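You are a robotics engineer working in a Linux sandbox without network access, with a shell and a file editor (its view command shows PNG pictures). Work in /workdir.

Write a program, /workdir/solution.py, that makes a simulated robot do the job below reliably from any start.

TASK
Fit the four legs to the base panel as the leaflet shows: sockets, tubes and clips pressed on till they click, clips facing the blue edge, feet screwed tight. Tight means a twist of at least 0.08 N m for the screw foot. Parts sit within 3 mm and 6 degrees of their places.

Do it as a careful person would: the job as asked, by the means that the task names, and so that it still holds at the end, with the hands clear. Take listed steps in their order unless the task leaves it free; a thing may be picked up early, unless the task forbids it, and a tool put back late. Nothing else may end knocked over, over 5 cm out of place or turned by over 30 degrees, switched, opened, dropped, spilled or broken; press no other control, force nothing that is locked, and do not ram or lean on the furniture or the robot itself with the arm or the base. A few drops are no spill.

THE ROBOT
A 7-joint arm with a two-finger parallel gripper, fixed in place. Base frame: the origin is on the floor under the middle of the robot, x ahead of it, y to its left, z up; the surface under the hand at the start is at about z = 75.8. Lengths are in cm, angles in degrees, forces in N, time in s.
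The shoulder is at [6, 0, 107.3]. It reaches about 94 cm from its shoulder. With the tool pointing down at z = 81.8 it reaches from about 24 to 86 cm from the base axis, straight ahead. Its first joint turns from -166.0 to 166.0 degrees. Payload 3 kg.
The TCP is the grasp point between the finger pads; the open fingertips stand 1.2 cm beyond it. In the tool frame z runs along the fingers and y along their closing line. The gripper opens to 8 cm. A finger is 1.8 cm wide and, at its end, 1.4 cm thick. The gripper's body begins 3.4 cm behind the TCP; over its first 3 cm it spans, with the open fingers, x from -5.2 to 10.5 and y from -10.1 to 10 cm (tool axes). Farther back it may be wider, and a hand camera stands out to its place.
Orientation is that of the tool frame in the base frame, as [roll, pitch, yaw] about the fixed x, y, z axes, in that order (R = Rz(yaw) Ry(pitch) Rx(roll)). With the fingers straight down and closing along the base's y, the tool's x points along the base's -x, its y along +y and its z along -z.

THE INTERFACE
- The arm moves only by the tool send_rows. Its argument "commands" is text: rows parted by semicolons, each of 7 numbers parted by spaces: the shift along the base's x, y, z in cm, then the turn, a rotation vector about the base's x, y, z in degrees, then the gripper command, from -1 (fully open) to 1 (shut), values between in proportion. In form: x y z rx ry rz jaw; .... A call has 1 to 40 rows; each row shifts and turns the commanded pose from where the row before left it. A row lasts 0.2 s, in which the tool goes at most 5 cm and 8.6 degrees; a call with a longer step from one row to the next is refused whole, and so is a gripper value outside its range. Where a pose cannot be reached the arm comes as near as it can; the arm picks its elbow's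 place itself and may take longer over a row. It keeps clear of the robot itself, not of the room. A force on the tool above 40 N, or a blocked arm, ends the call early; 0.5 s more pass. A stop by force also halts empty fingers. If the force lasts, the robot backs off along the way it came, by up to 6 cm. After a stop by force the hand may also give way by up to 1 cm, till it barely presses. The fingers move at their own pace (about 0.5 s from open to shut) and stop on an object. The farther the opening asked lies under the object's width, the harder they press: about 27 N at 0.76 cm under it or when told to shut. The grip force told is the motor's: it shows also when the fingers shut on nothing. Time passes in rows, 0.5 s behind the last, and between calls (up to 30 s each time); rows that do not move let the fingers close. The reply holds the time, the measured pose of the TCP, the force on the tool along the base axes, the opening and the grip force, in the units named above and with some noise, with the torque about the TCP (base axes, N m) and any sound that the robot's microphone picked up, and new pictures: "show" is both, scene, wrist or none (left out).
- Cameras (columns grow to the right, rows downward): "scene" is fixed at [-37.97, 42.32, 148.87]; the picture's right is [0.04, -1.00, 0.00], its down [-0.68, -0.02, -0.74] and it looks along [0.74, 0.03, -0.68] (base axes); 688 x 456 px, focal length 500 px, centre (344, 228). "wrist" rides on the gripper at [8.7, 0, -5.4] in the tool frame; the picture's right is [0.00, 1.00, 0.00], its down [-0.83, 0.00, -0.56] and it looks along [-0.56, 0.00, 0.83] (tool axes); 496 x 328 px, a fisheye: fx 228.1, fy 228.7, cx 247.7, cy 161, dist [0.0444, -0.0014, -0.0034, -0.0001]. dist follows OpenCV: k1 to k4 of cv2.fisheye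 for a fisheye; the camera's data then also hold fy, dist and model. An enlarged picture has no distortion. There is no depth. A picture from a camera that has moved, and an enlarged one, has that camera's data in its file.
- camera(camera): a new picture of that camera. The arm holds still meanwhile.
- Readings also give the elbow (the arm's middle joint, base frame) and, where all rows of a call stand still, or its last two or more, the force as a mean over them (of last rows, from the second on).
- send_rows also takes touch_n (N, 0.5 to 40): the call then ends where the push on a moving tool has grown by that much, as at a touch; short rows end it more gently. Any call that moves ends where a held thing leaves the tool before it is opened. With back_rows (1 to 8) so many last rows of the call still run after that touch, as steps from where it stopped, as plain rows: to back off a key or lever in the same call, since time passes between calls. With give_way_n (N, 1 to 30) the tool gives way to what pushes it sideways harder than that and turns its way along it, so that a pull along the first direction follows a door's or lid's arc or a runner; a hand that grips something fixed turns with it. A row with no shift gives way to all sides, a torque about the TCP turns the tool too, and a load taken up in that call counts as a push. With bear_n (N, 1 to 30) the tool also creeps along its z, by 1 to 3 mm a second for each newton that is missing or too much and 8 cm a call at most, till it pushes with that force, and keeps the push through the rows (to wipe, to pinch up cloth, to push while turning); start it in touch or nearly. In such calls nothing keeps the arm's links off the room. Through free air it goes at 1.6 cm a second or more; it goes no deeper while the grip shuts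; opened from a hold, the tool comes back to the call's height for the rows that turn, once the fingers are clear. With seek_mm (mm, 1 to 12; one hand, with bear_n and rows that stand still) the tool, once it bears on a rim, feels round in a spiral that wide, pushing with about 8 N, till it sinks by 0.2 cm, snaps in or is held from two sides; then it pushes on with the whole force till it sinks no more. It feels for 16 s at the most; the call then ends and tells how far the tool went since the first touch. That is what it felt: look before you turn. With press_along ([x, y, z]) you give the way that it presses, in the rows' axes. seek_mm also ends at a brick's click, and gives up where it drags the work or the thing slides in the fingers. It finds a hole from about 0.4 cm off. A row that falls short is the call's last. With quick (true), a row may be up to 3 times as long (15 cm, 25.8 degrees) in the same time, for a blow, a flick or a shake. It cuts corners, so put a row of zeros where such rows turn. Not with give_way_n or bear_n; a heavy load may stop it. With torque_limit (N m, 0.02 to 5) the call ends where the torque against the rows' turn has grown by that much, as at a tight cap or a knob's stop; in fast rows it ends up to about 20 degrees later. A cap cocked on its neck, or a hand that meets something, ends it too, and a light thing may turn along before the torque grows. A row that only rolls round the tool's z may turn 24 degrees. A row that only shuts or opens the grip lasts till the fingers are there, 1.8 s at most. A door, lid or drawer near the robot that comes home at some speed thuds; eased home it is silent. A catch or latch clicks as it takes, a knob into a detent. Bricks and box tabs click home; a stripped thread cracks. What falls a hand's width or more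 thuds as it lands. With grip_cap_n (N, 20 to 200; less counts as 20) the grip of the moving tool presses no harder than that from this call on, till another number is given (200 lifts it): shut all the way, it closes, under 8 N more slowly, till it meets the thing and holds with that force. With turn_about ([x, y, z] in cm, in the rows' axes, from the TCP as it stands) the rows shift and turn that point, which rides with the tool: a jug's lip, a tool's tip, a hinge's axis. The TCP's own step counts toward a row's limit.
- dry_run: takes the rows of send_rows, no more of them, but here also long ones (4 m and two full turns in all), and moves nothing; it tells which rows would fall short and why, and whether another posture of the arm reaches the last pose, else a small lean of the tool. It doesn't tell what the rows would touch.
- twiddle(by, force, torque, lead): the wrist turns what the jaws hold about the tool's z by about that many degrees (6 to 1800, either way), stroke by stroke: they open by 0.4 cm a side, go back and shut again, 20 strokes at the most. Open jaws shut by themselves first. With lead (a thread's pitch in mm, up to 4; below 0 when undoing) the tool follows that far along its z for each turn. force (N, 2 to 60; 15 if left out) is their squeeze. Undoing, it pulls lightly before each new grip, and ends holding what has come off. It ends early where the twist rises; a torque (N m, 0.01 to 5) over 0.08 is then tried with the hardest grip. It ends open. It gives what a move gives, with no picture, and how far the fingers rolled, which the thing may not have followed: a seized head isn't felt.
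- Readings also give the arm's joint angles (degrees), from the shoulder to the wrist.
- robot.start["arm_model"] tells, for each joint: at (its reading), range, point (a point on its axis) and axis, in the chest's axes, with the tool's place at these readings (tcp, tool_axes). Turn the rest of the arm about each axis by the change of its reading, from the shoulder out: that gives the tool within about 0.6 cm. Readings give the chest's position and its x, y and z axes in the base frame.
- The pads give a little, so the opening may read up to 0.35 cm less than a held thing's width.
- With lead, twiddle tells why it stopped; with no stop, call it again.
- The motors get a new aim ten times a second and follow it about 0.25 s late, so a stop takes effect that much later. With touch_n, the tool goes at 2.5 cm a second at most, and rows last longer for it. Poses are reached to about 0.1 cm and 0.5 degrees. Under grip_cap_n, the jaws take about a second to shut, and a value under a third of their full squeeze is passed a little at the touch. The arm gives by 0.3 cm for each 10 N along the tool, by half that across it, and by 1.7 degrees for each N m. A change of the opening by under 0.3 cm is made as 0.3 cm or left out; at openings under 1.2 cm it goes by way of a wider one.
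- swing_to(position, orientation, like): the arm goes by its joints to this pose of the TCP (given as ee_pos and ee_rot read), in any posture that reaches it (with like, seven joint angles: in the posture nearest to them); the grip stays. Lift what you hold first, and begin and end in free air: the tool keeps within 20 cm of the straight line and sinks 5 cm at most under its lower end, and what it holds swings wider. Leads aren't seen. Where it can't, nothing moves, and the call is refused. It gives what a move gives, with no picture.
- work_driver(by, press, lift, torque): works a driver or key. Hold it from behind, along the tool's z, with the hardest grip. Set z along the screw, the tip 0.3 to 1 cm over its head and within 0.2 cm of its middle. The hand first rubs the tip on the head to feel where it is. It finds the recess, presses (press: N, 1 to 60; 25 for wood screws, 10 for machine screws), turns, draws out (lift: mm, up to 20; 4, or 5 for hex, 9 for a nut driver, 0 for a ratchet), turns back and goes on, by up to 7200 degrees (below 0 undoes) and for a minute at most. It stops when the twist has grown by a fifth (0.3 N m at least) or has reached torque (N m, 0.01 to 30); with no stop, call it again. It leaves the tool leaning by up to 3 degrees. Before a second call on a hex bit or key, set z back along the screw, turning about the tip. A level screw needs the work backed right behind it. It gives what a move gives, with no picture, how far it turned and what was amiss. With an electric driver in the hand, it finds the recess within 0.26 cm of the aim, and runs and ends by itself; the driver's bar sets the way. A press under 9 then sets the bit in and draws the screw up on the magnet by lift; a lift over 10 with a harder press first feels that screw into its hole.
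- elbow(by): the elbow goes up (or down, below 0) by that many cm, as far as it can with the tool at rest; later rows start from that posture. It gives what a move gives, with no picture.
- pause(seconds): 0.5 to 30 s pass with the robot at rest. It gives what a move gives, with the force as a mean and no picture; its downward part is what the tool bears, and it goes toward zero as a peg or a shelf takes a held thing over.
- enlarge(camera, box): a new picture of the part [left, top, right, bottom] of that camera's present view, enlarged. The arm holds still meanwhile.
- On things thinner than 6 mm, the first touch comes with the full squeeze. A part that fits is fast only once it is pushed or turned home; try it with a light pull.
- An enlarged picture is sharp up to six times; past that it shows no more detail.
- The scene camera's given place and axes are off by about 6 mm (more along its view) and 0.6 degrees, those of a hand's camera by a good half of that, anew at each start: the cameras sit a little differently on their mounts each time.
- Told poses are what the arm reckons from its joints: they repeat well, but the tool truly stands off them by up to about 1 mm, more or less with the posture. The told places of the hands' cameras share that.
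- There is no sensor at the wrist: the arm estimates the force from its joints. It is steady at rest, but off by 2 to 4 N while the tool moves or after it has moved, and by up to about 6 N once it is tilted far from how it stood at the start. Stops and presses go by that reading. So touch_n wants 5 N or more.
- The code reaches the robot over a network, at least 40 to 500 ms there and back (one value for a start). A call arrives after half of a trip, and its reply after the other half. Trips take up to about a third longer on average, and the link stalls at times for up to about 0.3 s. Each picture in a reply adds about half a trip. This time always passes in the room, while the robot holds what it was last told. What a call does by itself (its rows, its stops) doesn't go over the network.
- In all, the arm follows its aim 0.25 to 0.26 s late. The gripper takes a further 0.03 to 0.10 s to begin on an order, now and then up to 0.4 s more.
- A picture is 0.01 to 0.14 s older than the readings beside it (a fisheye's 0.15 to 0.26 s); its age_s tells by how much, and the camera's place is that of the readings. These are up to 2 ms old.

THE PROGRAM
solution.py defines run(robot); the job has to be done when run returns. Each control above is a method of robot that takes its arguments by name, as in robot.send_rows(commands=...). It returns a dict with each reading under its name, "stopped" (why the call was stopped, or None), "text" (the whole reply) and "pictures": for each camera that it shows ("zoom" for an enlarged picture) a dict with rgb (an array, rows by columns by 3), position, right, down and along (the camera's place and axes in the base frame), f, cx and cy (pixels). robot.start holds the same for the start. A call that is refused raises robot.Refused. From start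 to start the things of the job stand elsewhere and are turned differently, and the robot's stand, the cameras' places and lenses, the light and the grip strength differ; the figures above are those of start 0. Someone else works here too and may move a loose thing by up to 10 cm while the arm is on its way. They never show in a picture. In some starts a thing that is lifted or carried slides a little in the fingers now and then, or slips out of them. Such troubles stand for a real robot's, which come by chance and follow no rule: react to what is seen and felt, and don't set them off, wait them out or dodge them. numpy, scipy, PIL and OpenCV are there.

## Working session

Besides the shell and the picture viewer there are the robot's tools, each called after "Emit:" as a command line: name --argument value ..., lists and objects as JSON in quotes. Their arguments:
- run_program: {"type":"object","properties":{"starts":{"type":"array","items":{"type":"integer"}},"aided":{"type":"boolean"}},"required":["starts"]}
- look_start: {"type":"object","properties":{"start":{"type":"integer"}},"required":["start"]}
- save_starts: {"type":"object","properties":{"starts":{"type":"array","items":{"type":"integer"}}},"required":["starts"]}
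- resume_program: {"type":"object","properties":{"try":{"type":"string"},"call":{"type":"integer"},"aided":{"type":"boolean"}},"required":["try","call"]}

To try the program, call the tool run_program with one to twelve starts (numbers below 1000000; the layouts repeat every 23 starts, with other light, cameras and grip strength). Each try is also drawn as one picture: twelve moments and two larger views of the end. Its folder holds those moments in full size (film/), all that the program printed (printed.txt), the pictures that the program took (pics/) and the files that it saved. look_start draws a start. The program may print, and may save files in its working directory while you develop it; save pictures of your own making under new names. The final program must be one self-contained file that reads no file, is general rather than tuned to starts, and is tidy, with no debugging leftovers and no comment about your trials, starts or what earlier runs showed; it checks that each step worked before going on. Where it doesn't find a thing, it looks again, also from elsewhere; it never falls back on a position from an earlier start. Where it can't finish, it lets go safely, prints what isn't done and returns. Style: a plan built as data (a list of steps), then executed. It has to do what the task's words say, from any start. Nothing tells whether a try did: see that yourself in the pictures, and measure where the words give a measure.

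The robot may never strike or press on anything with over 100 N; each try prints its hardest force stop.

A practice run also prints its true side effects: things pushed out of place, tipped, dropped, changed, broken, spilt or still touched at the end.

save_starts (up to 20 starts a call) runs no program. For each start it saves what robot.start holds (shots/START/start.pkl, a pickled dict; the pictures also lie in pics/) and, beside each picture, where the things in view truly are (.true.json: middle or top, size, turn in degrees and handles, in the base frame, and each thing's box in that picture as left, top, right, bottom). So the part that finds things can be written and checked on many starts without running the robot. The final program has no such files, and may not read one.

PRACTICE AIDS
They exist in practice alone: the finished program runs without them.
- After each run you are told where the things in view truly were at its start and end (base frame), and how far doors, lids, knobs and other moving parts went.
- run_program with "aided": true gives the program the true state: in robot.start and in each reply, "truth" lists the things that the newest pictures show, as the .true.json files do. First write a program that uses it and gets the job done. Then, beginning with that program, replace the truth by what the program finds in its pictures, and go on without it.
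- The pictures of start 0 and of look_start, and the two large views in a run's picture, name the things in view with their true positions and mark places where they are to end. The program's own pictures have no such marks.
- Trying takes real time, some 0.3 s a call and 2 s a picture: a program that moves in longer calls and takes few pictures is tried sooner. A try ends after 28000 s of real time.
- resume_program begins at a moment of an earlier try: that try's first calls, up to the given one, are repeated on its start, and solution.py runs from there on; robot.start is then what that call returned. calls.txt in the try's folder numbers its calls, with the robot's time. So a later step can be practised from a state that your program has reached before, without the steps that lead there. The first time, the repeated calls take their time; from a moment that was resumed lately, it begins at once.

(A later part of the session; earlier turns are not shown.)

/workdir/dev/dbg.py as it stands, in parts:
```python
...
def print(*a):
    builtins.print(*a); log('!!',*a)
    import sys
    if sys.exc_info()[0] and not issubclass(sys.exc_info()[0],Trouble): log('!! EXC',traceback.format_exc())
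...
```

Emit:
run_program --starts '[99,100,101,102,103,104,105]'

```text
start 99: the program ran to its end; ended at 1830 s after 1125 calls; force stops 0; side effects: ul foot2 on the floor; picture: runs/043_start99/film.png
truly, at the start (base frame, cm): leg socket middle [39.2, 44.3, 75.9], turned -5.0 degrees; leg socket middle [54.2, -4.8, 75.9], turned 54.0 degrees; leg socket middle [56.2, 49.4, 75.9], turned -89.0 degrees; leg socket middle [74.4, -11.6, 75.9], turned -19.0 degrees; leg tube middle [68.5, 37.2, 75.6], turned 51.0 degrees; leg tube middle [33.6, 8.2, 75.5], turned 177.0 degrees; leg tube middle [59.3, 42.7, 75.6], turned -172.0 degrees; leg tube middle [71.0, 14.7, 75.6], turned -47.0 degrees; kickboard clip middle [43.7, 69.2, 75.2], turned 28.0 degrees; kickboard clip middle [67.5, 1.8, 75.2], turned -146.0 degrees; screw foot middle [48.3, 47.5, 76.6], turned 104.0 degrees; screw foot middle [33.8, -7.2, 76.6], turned -140.0 degrees; screw foot middle [33.0, 32.9, 76.6], turned 79.0 degrees; screw foot middle [38.9, -21.2, 76.6], turned -117.0 degrees; drilled block middle [47.5, 58.5, 75.6], turned -90.0 degrees
truly, at the end (base frame, cm): leg socket middle [58.2, 5.0, 76.7], turned 90.0 degrees; leg socket middle [41.8, 35.0, 76.7], turned 180.0 degrees; leg socket middle [41.8, 5.0, 76.7], turned -90.0 degrees; leg socket middle [58.2, 35.0, 76.7], turned 180.0 degrees; leg tube middle [41.8, 5.0, 82.1], turned -161.0 degrees; leg tube middle [41.8, 35.0, 82.1], turned -65.0 degrees; leg tube middle [58.2, 35.0, 82.1], turned -18.0 degrees; leg tube middle [58.2, 4.9, 82.1], turned -70.0 degrees; kickboard clip middle [41.2, 5.0, 79.9], turned -90.0 degrees; kickboard clip middle [41.2, 35.0, 79.9], turned -91.0 degrees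; screw foot middle [58.2, 35.0, 87.7], turned 38.0 degrees; screw foot middle [41.8, 34.9, 87.7], turned -56.0 degrees; screw foot middle [58.2, 4.9, 87.7], turned -93.0 degrees
press on the front left tube: the part slipped out of the fingers
press on the front right tube: the tube is not where it was
put in the rear right foot: the part slipped out of the fingers
put in the front left foot: the part slipped out of the fingers
put in the front right foot: no foot is to be seen
put in the front right foot: no foot is to be seen
put in the front right foot: no foot is to be seen
put in the front right foot: no foot is to be seen
Not done: put in the front right foot; screw the front right foot tight; take the hand away

start 100: the program ran to its end; ended at 1247 s after 625 calls; force stops 0; side effects: none; picture: runs/043_start100/film.png
truly, at the start (base frame, cm): leg socket middle [18.4, 63.9, 75.9], turned 48.0 degrees; leg socket middle [50.2, 23.6, 75.9], turned -39.0 degrees; leg socket middle [29.6, 85.3, 75.9], turned -140.0 degrees; leg socket middle [64.9, 35.2, 75.9], turned 18.0 degrees; leg tube middle [-5.2, 71.8, 75.6], turned -123.0 degrees; leg tube middle [56.7, 54.0, 75.6], turned -81.0 degrees; leg tube middle [34.2, 71.8, 75.6], turned 172.0 degrees; leg tube middle [43.1, 18.3, 75.6], turned 137.0 degrees; kickboard clip middle [7.0, 82.3, 75.2], turned 59.0 degrees; kickboard clip middle [70.3, 41.4, 75.2], turned 154.0 degrees; screw foot middle [2.3, 63.8, 77.2], turned -45.0 degrees; screw foot middle [76.0, 9.8, 76.6], turned 63.0 degrees; screw foot middle [11.7, 57.3, 76.6], turned 80.0 degrees; screw foot middle [79.9, 44.8, 76.6], turned 90.0 degrees
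truly, at the end (base frame, cm): leg socket middle [55.3, 41.2, 76.7], turned -45.0 degrees; leg socket middle [22.5, 50.8, 76.7], turned -45.0 degrees; leg socket middle [43.7, 29.6, 76.7], turned 45.0 degrees; leg socket middle [34.1, 62.4, 76.7], turned 135.0 degrees; leg tube middle [22.5, 50.8, 82.1], turned 124.0 degrees; leg tube middle [55.3, 41.2, 82.1], turned -154.0 degrees; leg tube middle [34.1, 62.4, 82.1], turned -24.0 degrees; leg tube middle [43.7, 29.5, 82.1], turned -15.0 degrees; kickboard clip middle [22.0, 50.3, 79.9], turned -46.0 degrees; kickboard clip middle [43.3, 29.1, 79.9], turned -44.0 degrees; screw foot middle [22.5, 50.9, 87.7], turned 45.0 degrees; screw foot middle [34.1, 62.5, 87.7], turned -138.0 degrees; screw foot middle [55.3, 41.2, 87.7], turned -160.0 degrees; screw foot middle [43.6, 29.5, 87.7], turned -111.0 degrees
press on the front right clip: the part slipped out of the fingers
All four legs are fitted.

start 101: the program ran to its end; ended at 1491 s after 622 calls; force stops 0; side effects: none; picture: runs/043_start101/film.png
truly, at the start (base frame, cm): leg socket middle [36.4, 34.7, 75.9], turned 59.0 degrees; leg socket middle [48.4, -20.0, 75.9], turned -172.0 degrees; leg socket middle [52.1, 36.2, 75.9], turned 141.0 degrees; leg socket middle [42.7, -40.4, 75.9], turned -23.0 degrees; leg tube middle [70.4, 57.5, 75.6], turned 165.0 degrees; leg tube middle [35.4, -20.5, 75.6], turned 38.0 degrees; leg tube middle [37.8, 64.0, 75.6], turned 122.0 degrees; leg tube middle [66.7, -5.7, 75.6], turned -71.0 degrees; kickboard clip middle [72.7, 21.3, 75.2], turned -105.0 degrees; kickboard clip middle [79.6, -21.6, 75.2], turned 89.0 degrees; screw foot middle [43.4, 54.4, 75.9], turned 171.0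 degrees; screw foot middle [31.4, -11.5, 76.6], turned -50.0 degrees; screw foot middle [62.7, 57.6, 76.6], turned 6.0 degrees; screw foot middle [70.2, -33.8, 76.6], turned 87.0 degrees; drilled block middle [50.6, 47.5, 75.6], turned -92.0 degrees
truly, at the end (base frame, cm): leg socket middle [41.8, -5.0, 76.7], turned 0.0 degrees; leg socket middle [58.2, 25.0, 76.7], turned -180.0 degrees; leg socket middle [41.8, 25.0, 76.7], turned 90.0 degrees; leg socket middle [58.2, -5.0, 76.7], turned -90.0 degrees; leg tube middle [41.8, -5.0, 82.1], turned -72.0 degrees; leg tube middle [58.2, -5.0, 82.1], turned -50.0 degrees; leg tube middle [41.8, 25.0, 82.1], turned 50.0 degrees; leg tube middle [58.2, 25.0, 82.1], turned 90.0 degrees; kickboard clip middle [41.2, 25.0, 79.9], turned -90.0 degrees; kickboard clip middle [41.2, -5.0, 79.9], turned -90.0 degrees; screw foot middle [41.8, -5.1, 87.7], turned -97.0 degrees; screw foot middle [41.8, 25.0, 87.7], turned -10.0 degrees; screw foot middle [58.2, -5.0, 87.7], turned 56.0 degrees; screw foot middle [58.2, 25.0, 87.7], turned -172.0 degrees
All four legs are fitted.

start 102: the program ran to its end; ended at 1260 s after 598 calls; force stops 0; side effects: none; picture: runs/043_start102/film.png
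truly, at the start (base frame, cm): leg socket middle [20.2, 52.3, 75.9], turned 165.0 degrees; leg socket middle [55.6, 6.9, 75.9], turned 14.0 degrees; leg socket middle [26.5, 62.9, 75.9], turned 60.0 degrees; leg socket middle [68.3, -8.8, 75.9], turned 171.0 degrees; leg tube middle [34.6, 75.8, 75.6], turned -5.0 degrees; leg tube middle [69.9, 20.5, 75.6], turned 45.0 degrees; leg tube middle [31.2, 57.8, 75.5], turned 113.0 degrees; leg tube middle [55.2, 14.8, 75.6], turned -32.0 degrees; kickboard clip middle [53.9, 49.0, 75.2], turned 134.0 degrees; kickboard clip middle [87.2, 17.8, 75.2], turned -74.0 degrees; screw foot middle [0.5, 60.5, 76.6], turned -58.0 degrees; screw foot middle [40.4, 12.2, 76.6], turned 172.0 degrees; screw foot middle [20.4, 34.5, 76.6], turned 143.0 degrees; screw foot middle [65.1, 34.6, 76.6], turned 65.0 degrees
truly, at the end (base frame, cm): leg socket middle [26.0, 40.2, 76.7], turned 135.0 degrees; leg socket middle [58.8, 30.5, 76.7], turned -45.0 degrees; leg socket middle [47.2, 19.0, 76.7], turned -45.0 degrees; leg socket middle [37.6, 51.8, 76.7], turned -135.0 degrees; leg tube middle [26.1, 40.1, 82.1], turned 104.0 degrees; leg tube middle [58.9, 30.5, 82.1], turned -45.0 degrees; leg tube middle [37.6, 51.8, 82.1], turned 123.0 degrees; leg tube middle [47.2, 19.0, 82.1], turned 0.0 degrees; kickboard clip middle [25.6, 39.7, 79.9], turned -45.0 degrees; kickboard clip middle [46.8, 18.5, 79.9], turned -45.0 degrees; screw foot middle [58.9, 30.4, 87.7], turned -167.0 degrees; screw foot middle [47.2, 19.0, 87.7], turned 132.0 degrees; screw foot middle [26.1, 40.1, 87.7], turned 15.0 degrees; screw foot middle [37.7, 51.8, 87.7], turned 46.0 degrees
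All four legs are fitted.

start 103: the program ran to its end; ended at 1349 s after 664 calls; force stops 0; side effects: none; picture: runs/043_start103/film.png
truly, at the start (base frame, cm): leg socket middle [42.1, 57.1, 75.9], turned -170.0 degrees; leg socket middle [43.1, -19.0, 75.9], turned 110.0 degrees; leg socket middle [52.4, 32.6, 75.9], turned -51.0 degrees; leg socket middle [70.9, -43.3, 75.9], turned 124.0 degrees; leg tube middle [75.4, 39.6, 75.6], turned 177.0 degrees; leg tube middle [74.9, -25.4, 75.6], turned -127.0 degrees; leg tube middle [79.0, 31.2, 75.6], turned 172.0 degrees; leg tube middle [50.3, -17.1, 79.7], turned 164.0 degrees; kickboard clip middle [62.6, 35.4, 75.2], turned 87.0 degrees; kickboard clip middle [62.3, -21.1, 75.2], turned -92.0 degrees; screw foot middle [39.9, 32.4, 76.6], turned -159.0 degrees; screw foot middle [41.8, -42.2, 76.6], turned 125.0 degrees; screw foot middle [62.6, 54.7, 76.6], turned 29.0 degrees; screw foot middle [50.7, -43.5, 76.6], turned -89.0 degrees; drilled block middle [52.5, 43.5, 75.6], turned -90.0 degrees
truly, at the end (base frame, cm): leg socket middle [63.2, 20.0, 76.7], turned 0.0 degrees; leg socket middle [46.8, -10.0, 76.7], turned 0.0 degrees; leg socket middle [63.2, -10.0, 76.7], turned 90.0 degrees; leg socket middle [46.8, 20.0, 76.7], turned 180.0 degrees; leg tube middle [46.8, 20.0, 82.1], turned -128.0 degrees; leg tube middle [46.8, -10.0, 82.1], turned -59.0 degrees; leg tube middle [63.2, 20.0, 82.1], turned 90.0 degrees; leg tube middle [63.2, -10.0, 82.1], turned -146.0 degrees; kickboard clip middle [46.2, -10.0, 79.9], turned -90.0 degrees; kickboard clip middle [46.2, 20.0, 79.9], turned -90.0 degrees; screw foot middle [46.8, 20.0, 87.7], turned 175.0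 degrees; screw foot middle [63.2, 20.0, 87.7], turned -51.0 degrees; screw foot middle [46.8, -9.9, 87.7], turned 124.0 degrees; screw foot middle [63.3, -10.0, 87.7], turned 166.0 degrees
press on the front left tube: the part slipped out of the fingers
press on the front right clip: the part slipped out of the fingers
put in the front right foot: the part slipped out of the fingers
put in the front right foot: the part slipped out of the fingers
All four legs are fitted.

start 104: the program ran to its end; ended at 1308 s after 585 calls; force stops 0; side effects: none; picture: runs/043_start104/film.png
truly, at the start (base frame, cm): leg socket middle [23.5, 69.1, 75.9], turned 12.0 degrees; leg socket middle [45.9, 11.4, 75.9], turned -37.0 degrees; leg socket middle [45.3, 62.5, 75.9], turned 151.0 degrees; leg socket middle [60.4, 30.3, 75.9], turned 101.0 degrees; leg tube middle [12.8, 41.7, 75.6], turned -40.0 degrees; leg tube middle [66.2, 42.4, 75.6], turned 124.0 degrees; leg tube middle [22.3, 83.7, 75.6], turned 93.0 degrees; leg tube middle [52.4, 20.1, 75.6], turned 68.0 degrees; kickboard clip middle [18.7, 59.6, 75.2], turned 139.0 degrees; kickboard clip middle [56.2, 48.9, 75.2], turned -2.0 degrees; screw foot middle [-9.4, 66.9, 76.6], turned 99.0 degrees; screw foot middle [74.3, 7.7, 76.6], turned 61.0 degrees; screw foot middle [0.8, 78.6, 76.6], turned 15.0 degrees; screw foot middle [58.1, 3.5, 76.6], turned 54.0 degrees; drilled block middle [6.3, 67.9, 75.6], turned -45.0 degrees
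truly, at the end (base frame, cm): leg socket middle [30.5, 58.8, 76.7], turned 45.0 degrees; leg socket middle [40.1, 26.0, 76.7], turned -45.0 degrees; leg socket middle [51.7, 37.6, 76.7], turned -135.0 degrees; leg socket middle [18.9, 47.2, 76.7], turned 45.0 degrees; leg tube middle [30.6, 58.8, 82.1], turned -96.0 degrees; leg tube middle [51.7, 37.6, 82.1], turned -34.0 degrees; leg tube middle [40.1, 26.0, 82.1], turned -3.0 degrees; leg tube middle [18.9, 47.2, 82.1], turned 115.0 degrees; kickboard clip middle [18.5, 46.8, 79.9], turned -44.0 degrees; kickboard clip middle [39.7, 25.6, 79.9], turned -45.0 degrees; screw foot middle [51.7, 37.6, 87.7], turned 66.0 degrees; screw foot middle [30.6, 58.8, 87.7], turned 180.0 degrees; screw foot middle [18.9, 47.1, 87.7], turned -107.0 degrees; screw foot middle [40.1, 26.0, 87.7], turned 153.0 degrees
All four legs are fitted.

start 105: the program ran to its end; ended at 1488 s after 644 calls; force stops 0; side effects: none; picture: runs/043_start105/film.png
truly, at the start (base frame, cm): leg socket middle [59.0, 54.5, 75.9], turned 174.0 degrees; leg socket middle [58.3, -21.0, 75.9], turned -125.0 degrees; leg socket middle [53.3, 29.3, 75.9], turned -154.0 degrees; leg socket middle [82.3, -12.3, 75.9], turned 3.0 degrees; leg tube middle [88.8, 11.5, 75.6], turned 76.0 degrees; leg tube middle [58.8, -48.3, 75.6], turned 131.0 degrees; leg tube middle [80.9, 27.2, 75.6], turned -16.0 degrees; leg tube middle [83.3, -42.8, 75.6], turned 23.0 degrees; kickboard clip middle [68.3, 30.6, 75.2], turned 60.0 degrees; kickboard clip middle [84.0, -22.3, 75.2], turned -173.0 degrees; screw foot middle [48.8, 18.7, 76.6], turned -171.0 degrees; screw foot middle [66.4, -44.1, 76.6], turned 70.0 degrees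; screw foot middle [49.2, 52.4, 76.6], turned -113.0 degrees; screw foot middle [48.4, -15.6, 76.6], turned 111.0 degrees; drilled block middle [62.5, -33.5, 75.6], turned -90.0 degrees
truly, at the end (base frame, cm): leg socket middle [56.8, -10.0, 76.7], turned -90.0 degrees; leg socket middle [73.2, 20.0, 76.7], turned -90.0 degrees; leg socket middle [56.8, 20.0, 76.7], turned -90.0 degrees; leg socket middle [73.2, -10.0, 76.7], turned 0.0 degrees; leg tube middle [56.8, 20.0, 82.1], turned 68.0 degrees; leg tube middle [73.2, -10.0, 82.1], turned -100.0 degrees; leg tube middle [73.2, 20.0, 82.1], turned -131.0 degrees; leg tube middle [56.8, -10.0, 82.1], turned -49.0 degrees; kickboard clip middle [56.2, -10.0, 79.9], turned -89.0 degrees; kickboard clip middle [56.2, 20.0, 79.9], turned -90.0 degrees; screw foot middle [56.9, -10.1, 87.7], turned -17.0 degrees; screw foot middle [73.3, -9.9, 87.7], turned 85.0 degrees; screw foot middle [73.3, 19.9, 87.7], turned -169.0 degrees; screw foot middle [56.8, 19.9, 87.7], turned -117.0 degrees
All four legs are fitted.
```

```bash
cd /workdir; md5sum solution.py; python - <<'E'
calls=[l.split() for l in open('/workdir/runs/043_start99/calls.txt')]
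t=0;s=''
for c in calls[:700]:
    d=float(c[1])-t;t=float(c[1])
    s+={'send_rows':'%.1f '%d,'swing_to':'S%.1f '%d,'enlarge':'[E%s t%.0f]\n'%(c[0],t),'twiddle':'TW ','camera':'C '}[c[3]]
print('\n'.join(s.split('\n')[58:]))
E
ls runs/043_start99/film
```

```text
5fe0993addc0010ef94ffa24e1318bcb  solution.py
1.3 3.7 1.2 1.5 1.9 S1.9 S2.3 2.0 1.2 [E404 t664]
1.3 1.2 1.3 7.2 1.2 1.2 1.2 1.3 1.2 1.2 1.2 2.2 0.8 1.0 2.2 [E420 t689]
8.0 S2.3 S2.3 1.2 [E425 t703]
1.4 3.4 1.2 1.5 1.8 S2.9 S2.5 S1.3 1.2 [E435 t720]
2.0 1.7 1.2 1.3 1.3 0.8 1.0 2.0 1.8 S1.7 S1.7 1.3 [E448 t738]
1.4 3.4 1.2 1.5 1.8 S1.7 S1.4 1.2 [E457 t752]
1.4 7.3 1.2 1.2 1.2 1.2 1.2 1.2 1.3 1.0 1.3 0.8 2.0 [E471 t774]
3.6 S1.7 S1.7 S0.9 1.2 [E477 t784]
1.4 3.4 1.2 1.5 1.9 S1.7 S1.4 1.2 [E486 t798]
1.8 1.2 2.6 1.4 0.8 1.0 2.0 [E494 t808]
1.7 S2.0 1.2 [E498 t813]
S1.0 1.2 3.4 1.3 TW TW 0.9 2.2 [E507 t908]
3.3 S1.9 S1.8 1.2 [E512 t917]
1.3 3.5 1.2 1.5 2.3 S2.2 1.4 S1.2 0.8 [E522 t932]
S3.0 0.8 [E525 t936]
S3.7 S2.4 1.6 [E529 t944]
S1.8 0.8 [E532 t947]
S2.1 0.8 [E535 t950]
S2.1 0.8 [E538 t953]
S2.3 0.8 [E541 t956]
S3.0 0.8 [E544 t960]
S2.3 0.8 [E547 t963]
S1.7 0.8 [E550 t966]
S1.8 0.8 [E553 t968]
S1.6 0.8 [E556 t971]
S6.7 0.8 [E559 t978]
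S2.2 0.8 [E562 t982]
S2.1 1.6 [E565 t985]
S2.6 0.9 [E568 t989]
S1.6 0.8 [E571 t991]
S1.7 1.6 [E574 t995]
S1.9 0.8 [E577 t998]
S2.1 0.8 [E580 t1001]
S2.4 0.8 [E583 t1004]
S2.0 0.8 [E586 t1007]
S1.9 0.8 [E589 t1010]
S2.2 0.8 [E592 t1013]
S1.7 0.8 [E595 t1015]
S1.8 0.9 [E598 t1018]
S2.1 0.8 [E601 t1021]
S1.6 0.8 [E604 t1024]
S2.3 1.6 [E607 t1028]
S1.4 0.9 [E610 t1030]
S1.4 0.8 [E613 t1032]
S1.7 0.8 [E616 t1035]
S1.5 0.8 [E619 t1037]
9.0 S2.6 S2.4 S2.5 1.2 [E625 t1055]
1.4 3.4 1.2 1.5 1.8 1.1 1.2 S1.5 S2.3 1.9 [E636 t1072]
1.8 1.2 1.3 2.6 1.0 1.3 1.0 2.1 [E645 t1085]
1.7 S1.7 1.2 [E649 t1090]
S1.0 1.2 3.5 1.3 TW TW 1.3 2.0 [E658 t1184]
3.1 S1.3 S1.3 1.3 [E663 t1191]
1.3 3.7 1.2 1.5 1.8 0.9 1.6 1.3 S1.5 0.9 [E674 t1207]
S2.0 0.8 [E677 t1210]
S2.9 0.8 [E680 t1214]
S2.0 0.8 [E683 t1216]
S2.8 1.6 [E686 t1221]
S2.0 0.8 [E689 t1224]
S2.1 0.8 [E692 t1227]
S2.9 0.8 [E695 t1231]
S2.3 0.9 [E698 t1234]
S1.9 0.8 
00_0s.png
01_44s.png
02_122s.png
03_171s.png
04_264s.png
05_406s.png
06_627s.png
07_816s.png
08_1017s.png
09_1207s.png
10_1505s.png
11_1830s.png
```

View /workdir/runs/043_start99/film.png

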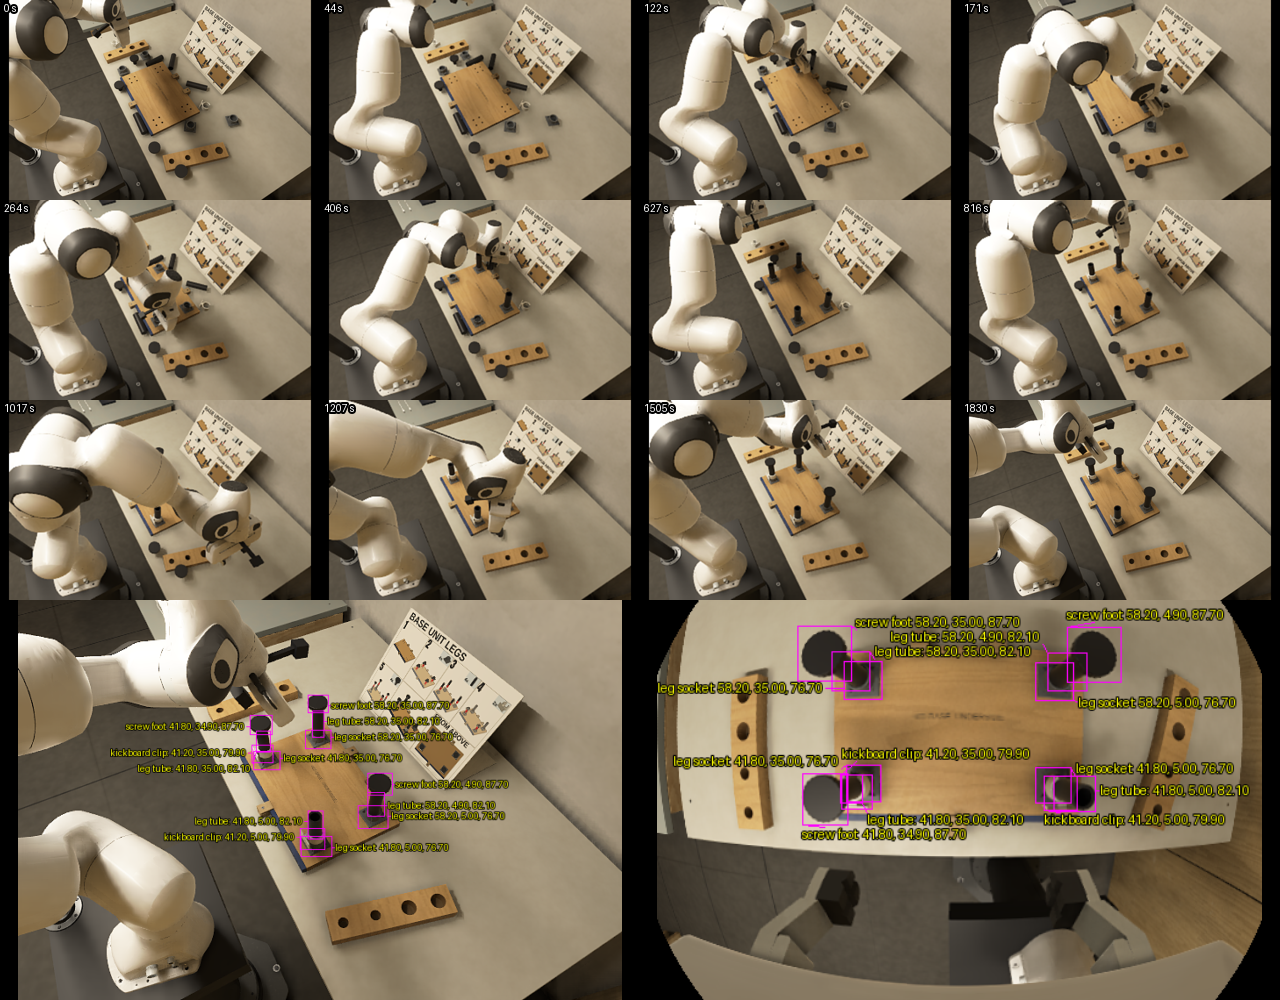

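```bash
cd /workdir; cat > solution.py <<'E'
def run(robot):
    print(robot.start["text"])
    robot.camera(camera="scene")
    robot.camera(camera="wrist")
    print(robot.pause(seconds=2)["text"])
    robot.camera(camera="scene")
E
sed -n 510,522p runs/043_start99/calls.txt | tr '\n' ';'; grep -n "^LIFT\|^APPROACH\|LIFT =\|LIFT," src/*.py | head
```

```text
510 915.3 s swing_to;511 916.5 s send_rows;512 916.7 s enlarge;513 918.0 s send_rows;514 921.5 s send_rows;515 922.7 s send_rows;516 924.2 s send_rows;517 926.5 s send_rows;518 928.7 s swing_to;519 930.1 s send_rows;520 931.3 s swing_to;521 932.1 s send_rows;522 932.2 s enlarge;src/60_plan.py:4:APPROACH, LIFT = 6.0, 3.5
src/60_plan.py:176:    def plans(self, parts, grips, things, rise=LIFT, costs=0.0, skip=lambda part, grip: False, limit=TOO_DEAR):
src/70_job.py:212:        self.lift(max(LIFT, SEATS[part.shape].rise * self.bench.is_on_leg(part)))
src/70_job.py:269:            if plan := self.carry_over(raised, LIFT, costs):
```

Emit:
resume_program --try "043_start99" --call 518

```text
start 99: the program ran to its end; ended at 932 s after 4 calls; force stops 0; side effects: ul foot2 on the floor; picture: runs/044_start99/film.png
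truly, at the start (base frame, cm): leg socket middle [39.2, 44.3, 75.9], turned -5.0 degrees; leg socket middle [54.2, -4.8, 75.9], turned 54.0 degrees; leg socket middle [56.2, 49.4, 75.9], turned -89.0 degrees; leg socket middle [74.4, -11.6, 75.9], turned -19.0 degrees; leg tube middle [68.5, 37.2, 75.6], turned 51.0 degrees; leg tube middle [33.6, 8.2, 75.5], turned 177.0 degrees; leg tube middle [59.3, 42.7, 75.6], turned -172.0 degrees; leg tube middle [71.0, 14.7, 75.6], turned -47.0 degrees; kickboard clip middle [43.7, 69.2, 75.2], turned 28.0 degrees; kickboard clip middle [67.5, 1.8, 75.2], turned -146.0 degrees; screw foot middle [48.3, 47.5, 76.6], turned 104.0 degrees; screw foot middle [33.8, -7.2, 76.6], turned -140.0 degrees; screw foot middle [33.0, 32.9, 76.6], turned 79.0 degrees; screw foot middle [38.9, -21.2, 76.6], turned -117.0 degrees; drilled block middle [47.5, 58.5, 75.6], turned -90.0 degrees
truly, at the end (base frame, cm): leg socket middle [58.2, 5.0, 76.6], turned 90.0 degrees; leg socket middle [41.8, 35.0, 76.7], turned 180.0 degrees; leg socket middle [41.8, 5.0, 76.7], turned -90.0 degrees; leg socket middle [58.2, 35.0, 76.7], turned 180.0 degrees; leg tube middle [41.8, 5.0, 82.1], turned -161.0 degrees; leg tube middle [41.8, 35.0, 82.1], turned -65.0 degrees; leg tube middle [58.2, 35.0, 82.1], turned -18.0 degrees; leg tube middle [58.2, 5.0, 82.1], turned -70.0 degrees; kickboard clip middle [41.2, 5.0, 79.9], turned -90.0 degrees; kickboard clip middle [41.2, 35.0, 79.9], turned -91.0 degrees; screw foot middle [58.2, 35.0, 87.7], turned 38.0 degrees; screw foot middle [33.8, -7.2, 76.6], turned -140.0 degrees; screw foot middle [-15.4, 76.2, 1.9], turned 99.0 degrees; screw foot middle [38.9, -21.2, 76.6], turned -117.0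 degrees; drilled block middle [47.5, 58.5, 75.6], turned -90.0 degrees
clock: 928.7
ee_pos: [33.05, 33.0, 92.85]
ee_rot: [179.5, 0.1, 159.8]
force: [-3.1, 0.3, -0.1]
ft_torque: [-0.01, -0.45, -0.13]
gripper_width: 0.0
grip_force: 23.7
joint angles: [50.9, -6.8, -0.3, 150.8, 0.0, 35.6, 70.7]
elbow: [8.79, 3.4, 139.71]
chest position: [-0.01, -0.0, 107.3]
chest axes: [[1.0, 0.0, 0.0], [0.0, 1.0, 0.0], [0.0, 0.0, 1.0]]
stopped: the held thing left the tool; the commanded pose is now the measured one
clock: 931.6
ee_pos: [33.05, 33.0, 92.85]
ee_rot: [179.5, 0.1, 159.8]
force: [-3.1, 0.2, -0.3]
mean force: [-3.09, 0.18, -0.2]
ft_torque: [0.01, -0.46, -0.13]
gripper_width: 0.0
grip_force: 24.4
joint angles: [50.9, -6.8, -0.3, 150.8, 0.1, 35.6, 70.7]
elbow: [8.79, 3.4, 139.71]
chest position: [-0.01, -0.0, 107.3]
chest axes: [[1.0, 0.0, 0.0], [0.0, 1.0, 0.0], [0.0, 0.0, 1.0]]
heard: thud
```

```bash
cd /workdir; cp /tmp/solution_clean_042.py solution.py; md5sum solution.py; ls runs | tail -2; ls runs/044_start99/pics
```

```text
5fe0993addc0010ef94ffa24e1318bcb  solution.py
043_start99
044_start99
572_scene.json
572_scene.png
573_wrist.json
573_wrist.png
575_scene.json
575_scene.png
```

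```bash
cd /workdir; md5sum solution.py runs/042_start92/solution.py runs/043_start105/solution.py; python -c "import ast;ast.parse(open('solution.py').read());print('parses')"; grep -n -i -E "\bopen\(|pickle|truth|dbg|debug|trial|environ|imwrite" solution.py; tail -22 solution.py; for d in runs/042_* runs/043_*; do echo "$d slips=$(grep -c slipped $d/printed.txt) | $(tail -1 $d/printed.txt | cut -c1-50)"; done | sort -t t -k3 -n; cat runs/042_*/printed.txt runs/043_*/printed.txt | grep -c slipped
```

```text
5fe0993addc0010ef94ffa24e1318bcb  solution.py
5fe0993addc0010ef94ffa24e1318bcb  runs/042_start92/solution.py
5fe0993addc0010ef94ffa24e1318bcb  runs/043_start105/solution.py
parses
    job.planner.tried.clear()
    used = 0
    while used < step.tries:
        try:
            if used:
                job.recover()
            step.action(job, *step.arguments)
            return True
        except SETBACKS as trouble:
            print(f"{step.name}: {trouble}")
            used += getattr(trouble, "weight", 1)
    return False


def run(robot):
    job, steps = Job(robot), build_plan()
    for index, step in enumerate(steps):
        if not carry_out(job, step):
            job.stand_down()
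            print("Not done:", "; ".join(step.name for step in steps[index:]))
            return
    print("All four legs are fitted.")
runs/042_start92 slips=1 | All four legs are fitted.
runs/042_start93 slips=1 | All four legs are fitted.
runs/042_start94 slips=0 | All four legs are fitted.
runs/042_start95 slips=2 | All four legs are fitted.
runs/042_start96 slips=2 | All four legs are fitted.
runs/042_start97 slips=0 | All four legs are fitted.
runs/042_start98 slips=0 | All four legs are fitted.
runs/043_start99 slips=3 | Not done: put in the front right foot; screw the f
runs/043_start100 slips=1 | All four legs are fitted.
runs/043_start101 slips=0 | All four legs are fitted.
runs/043_start102 slips=0 | All four legs are fitted.
runs/043_start103 slips=4 | All four legs are fitted.
runs/043_start104 slips=0 | All four legs are fitted.
runs/043_start105 slips=0 | All four legs are fitted.
14
```

View /workdir/runs/043_start103/film.png

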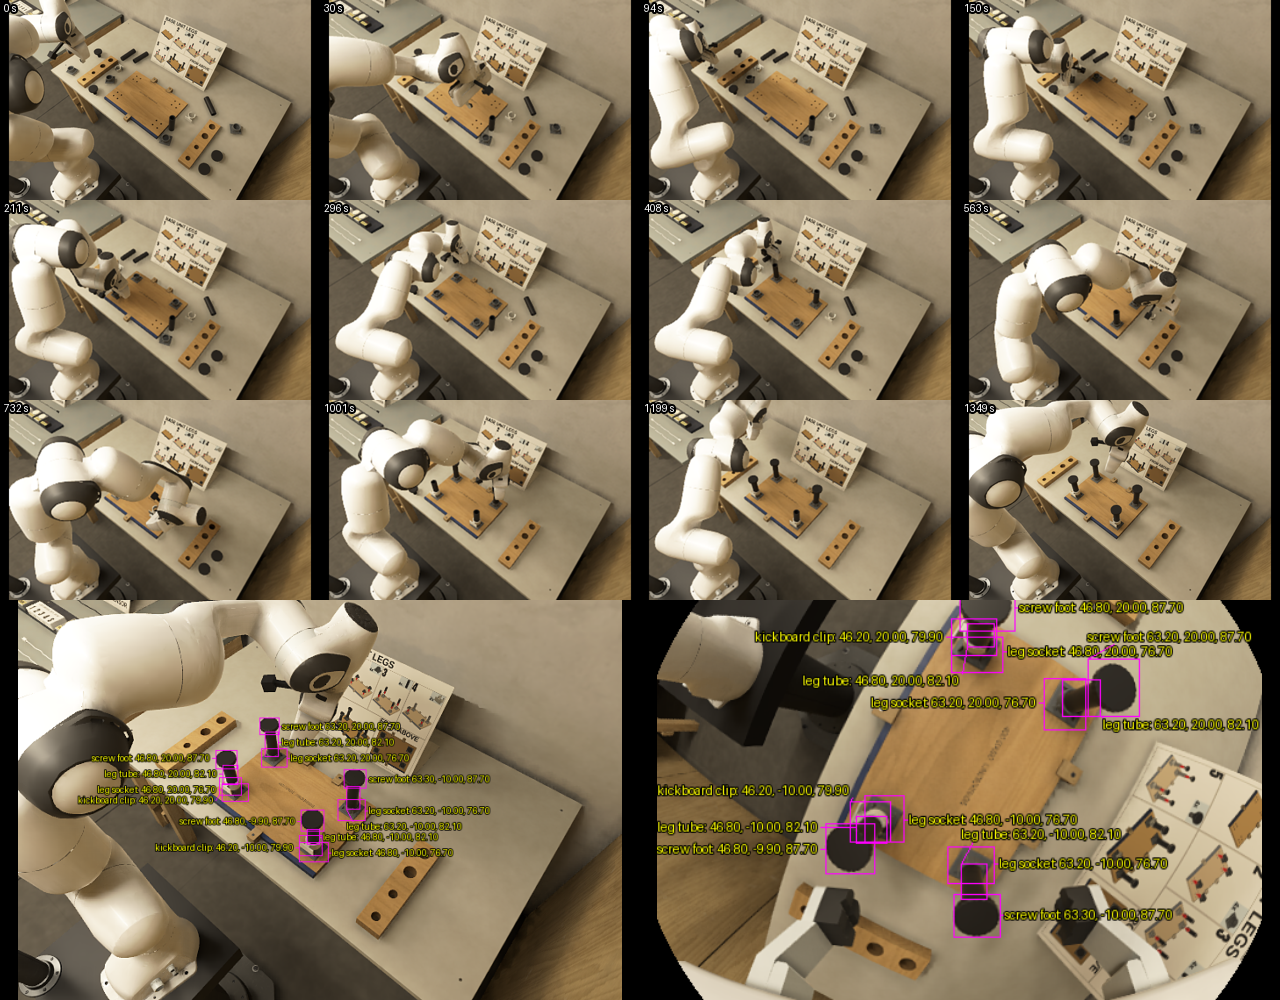

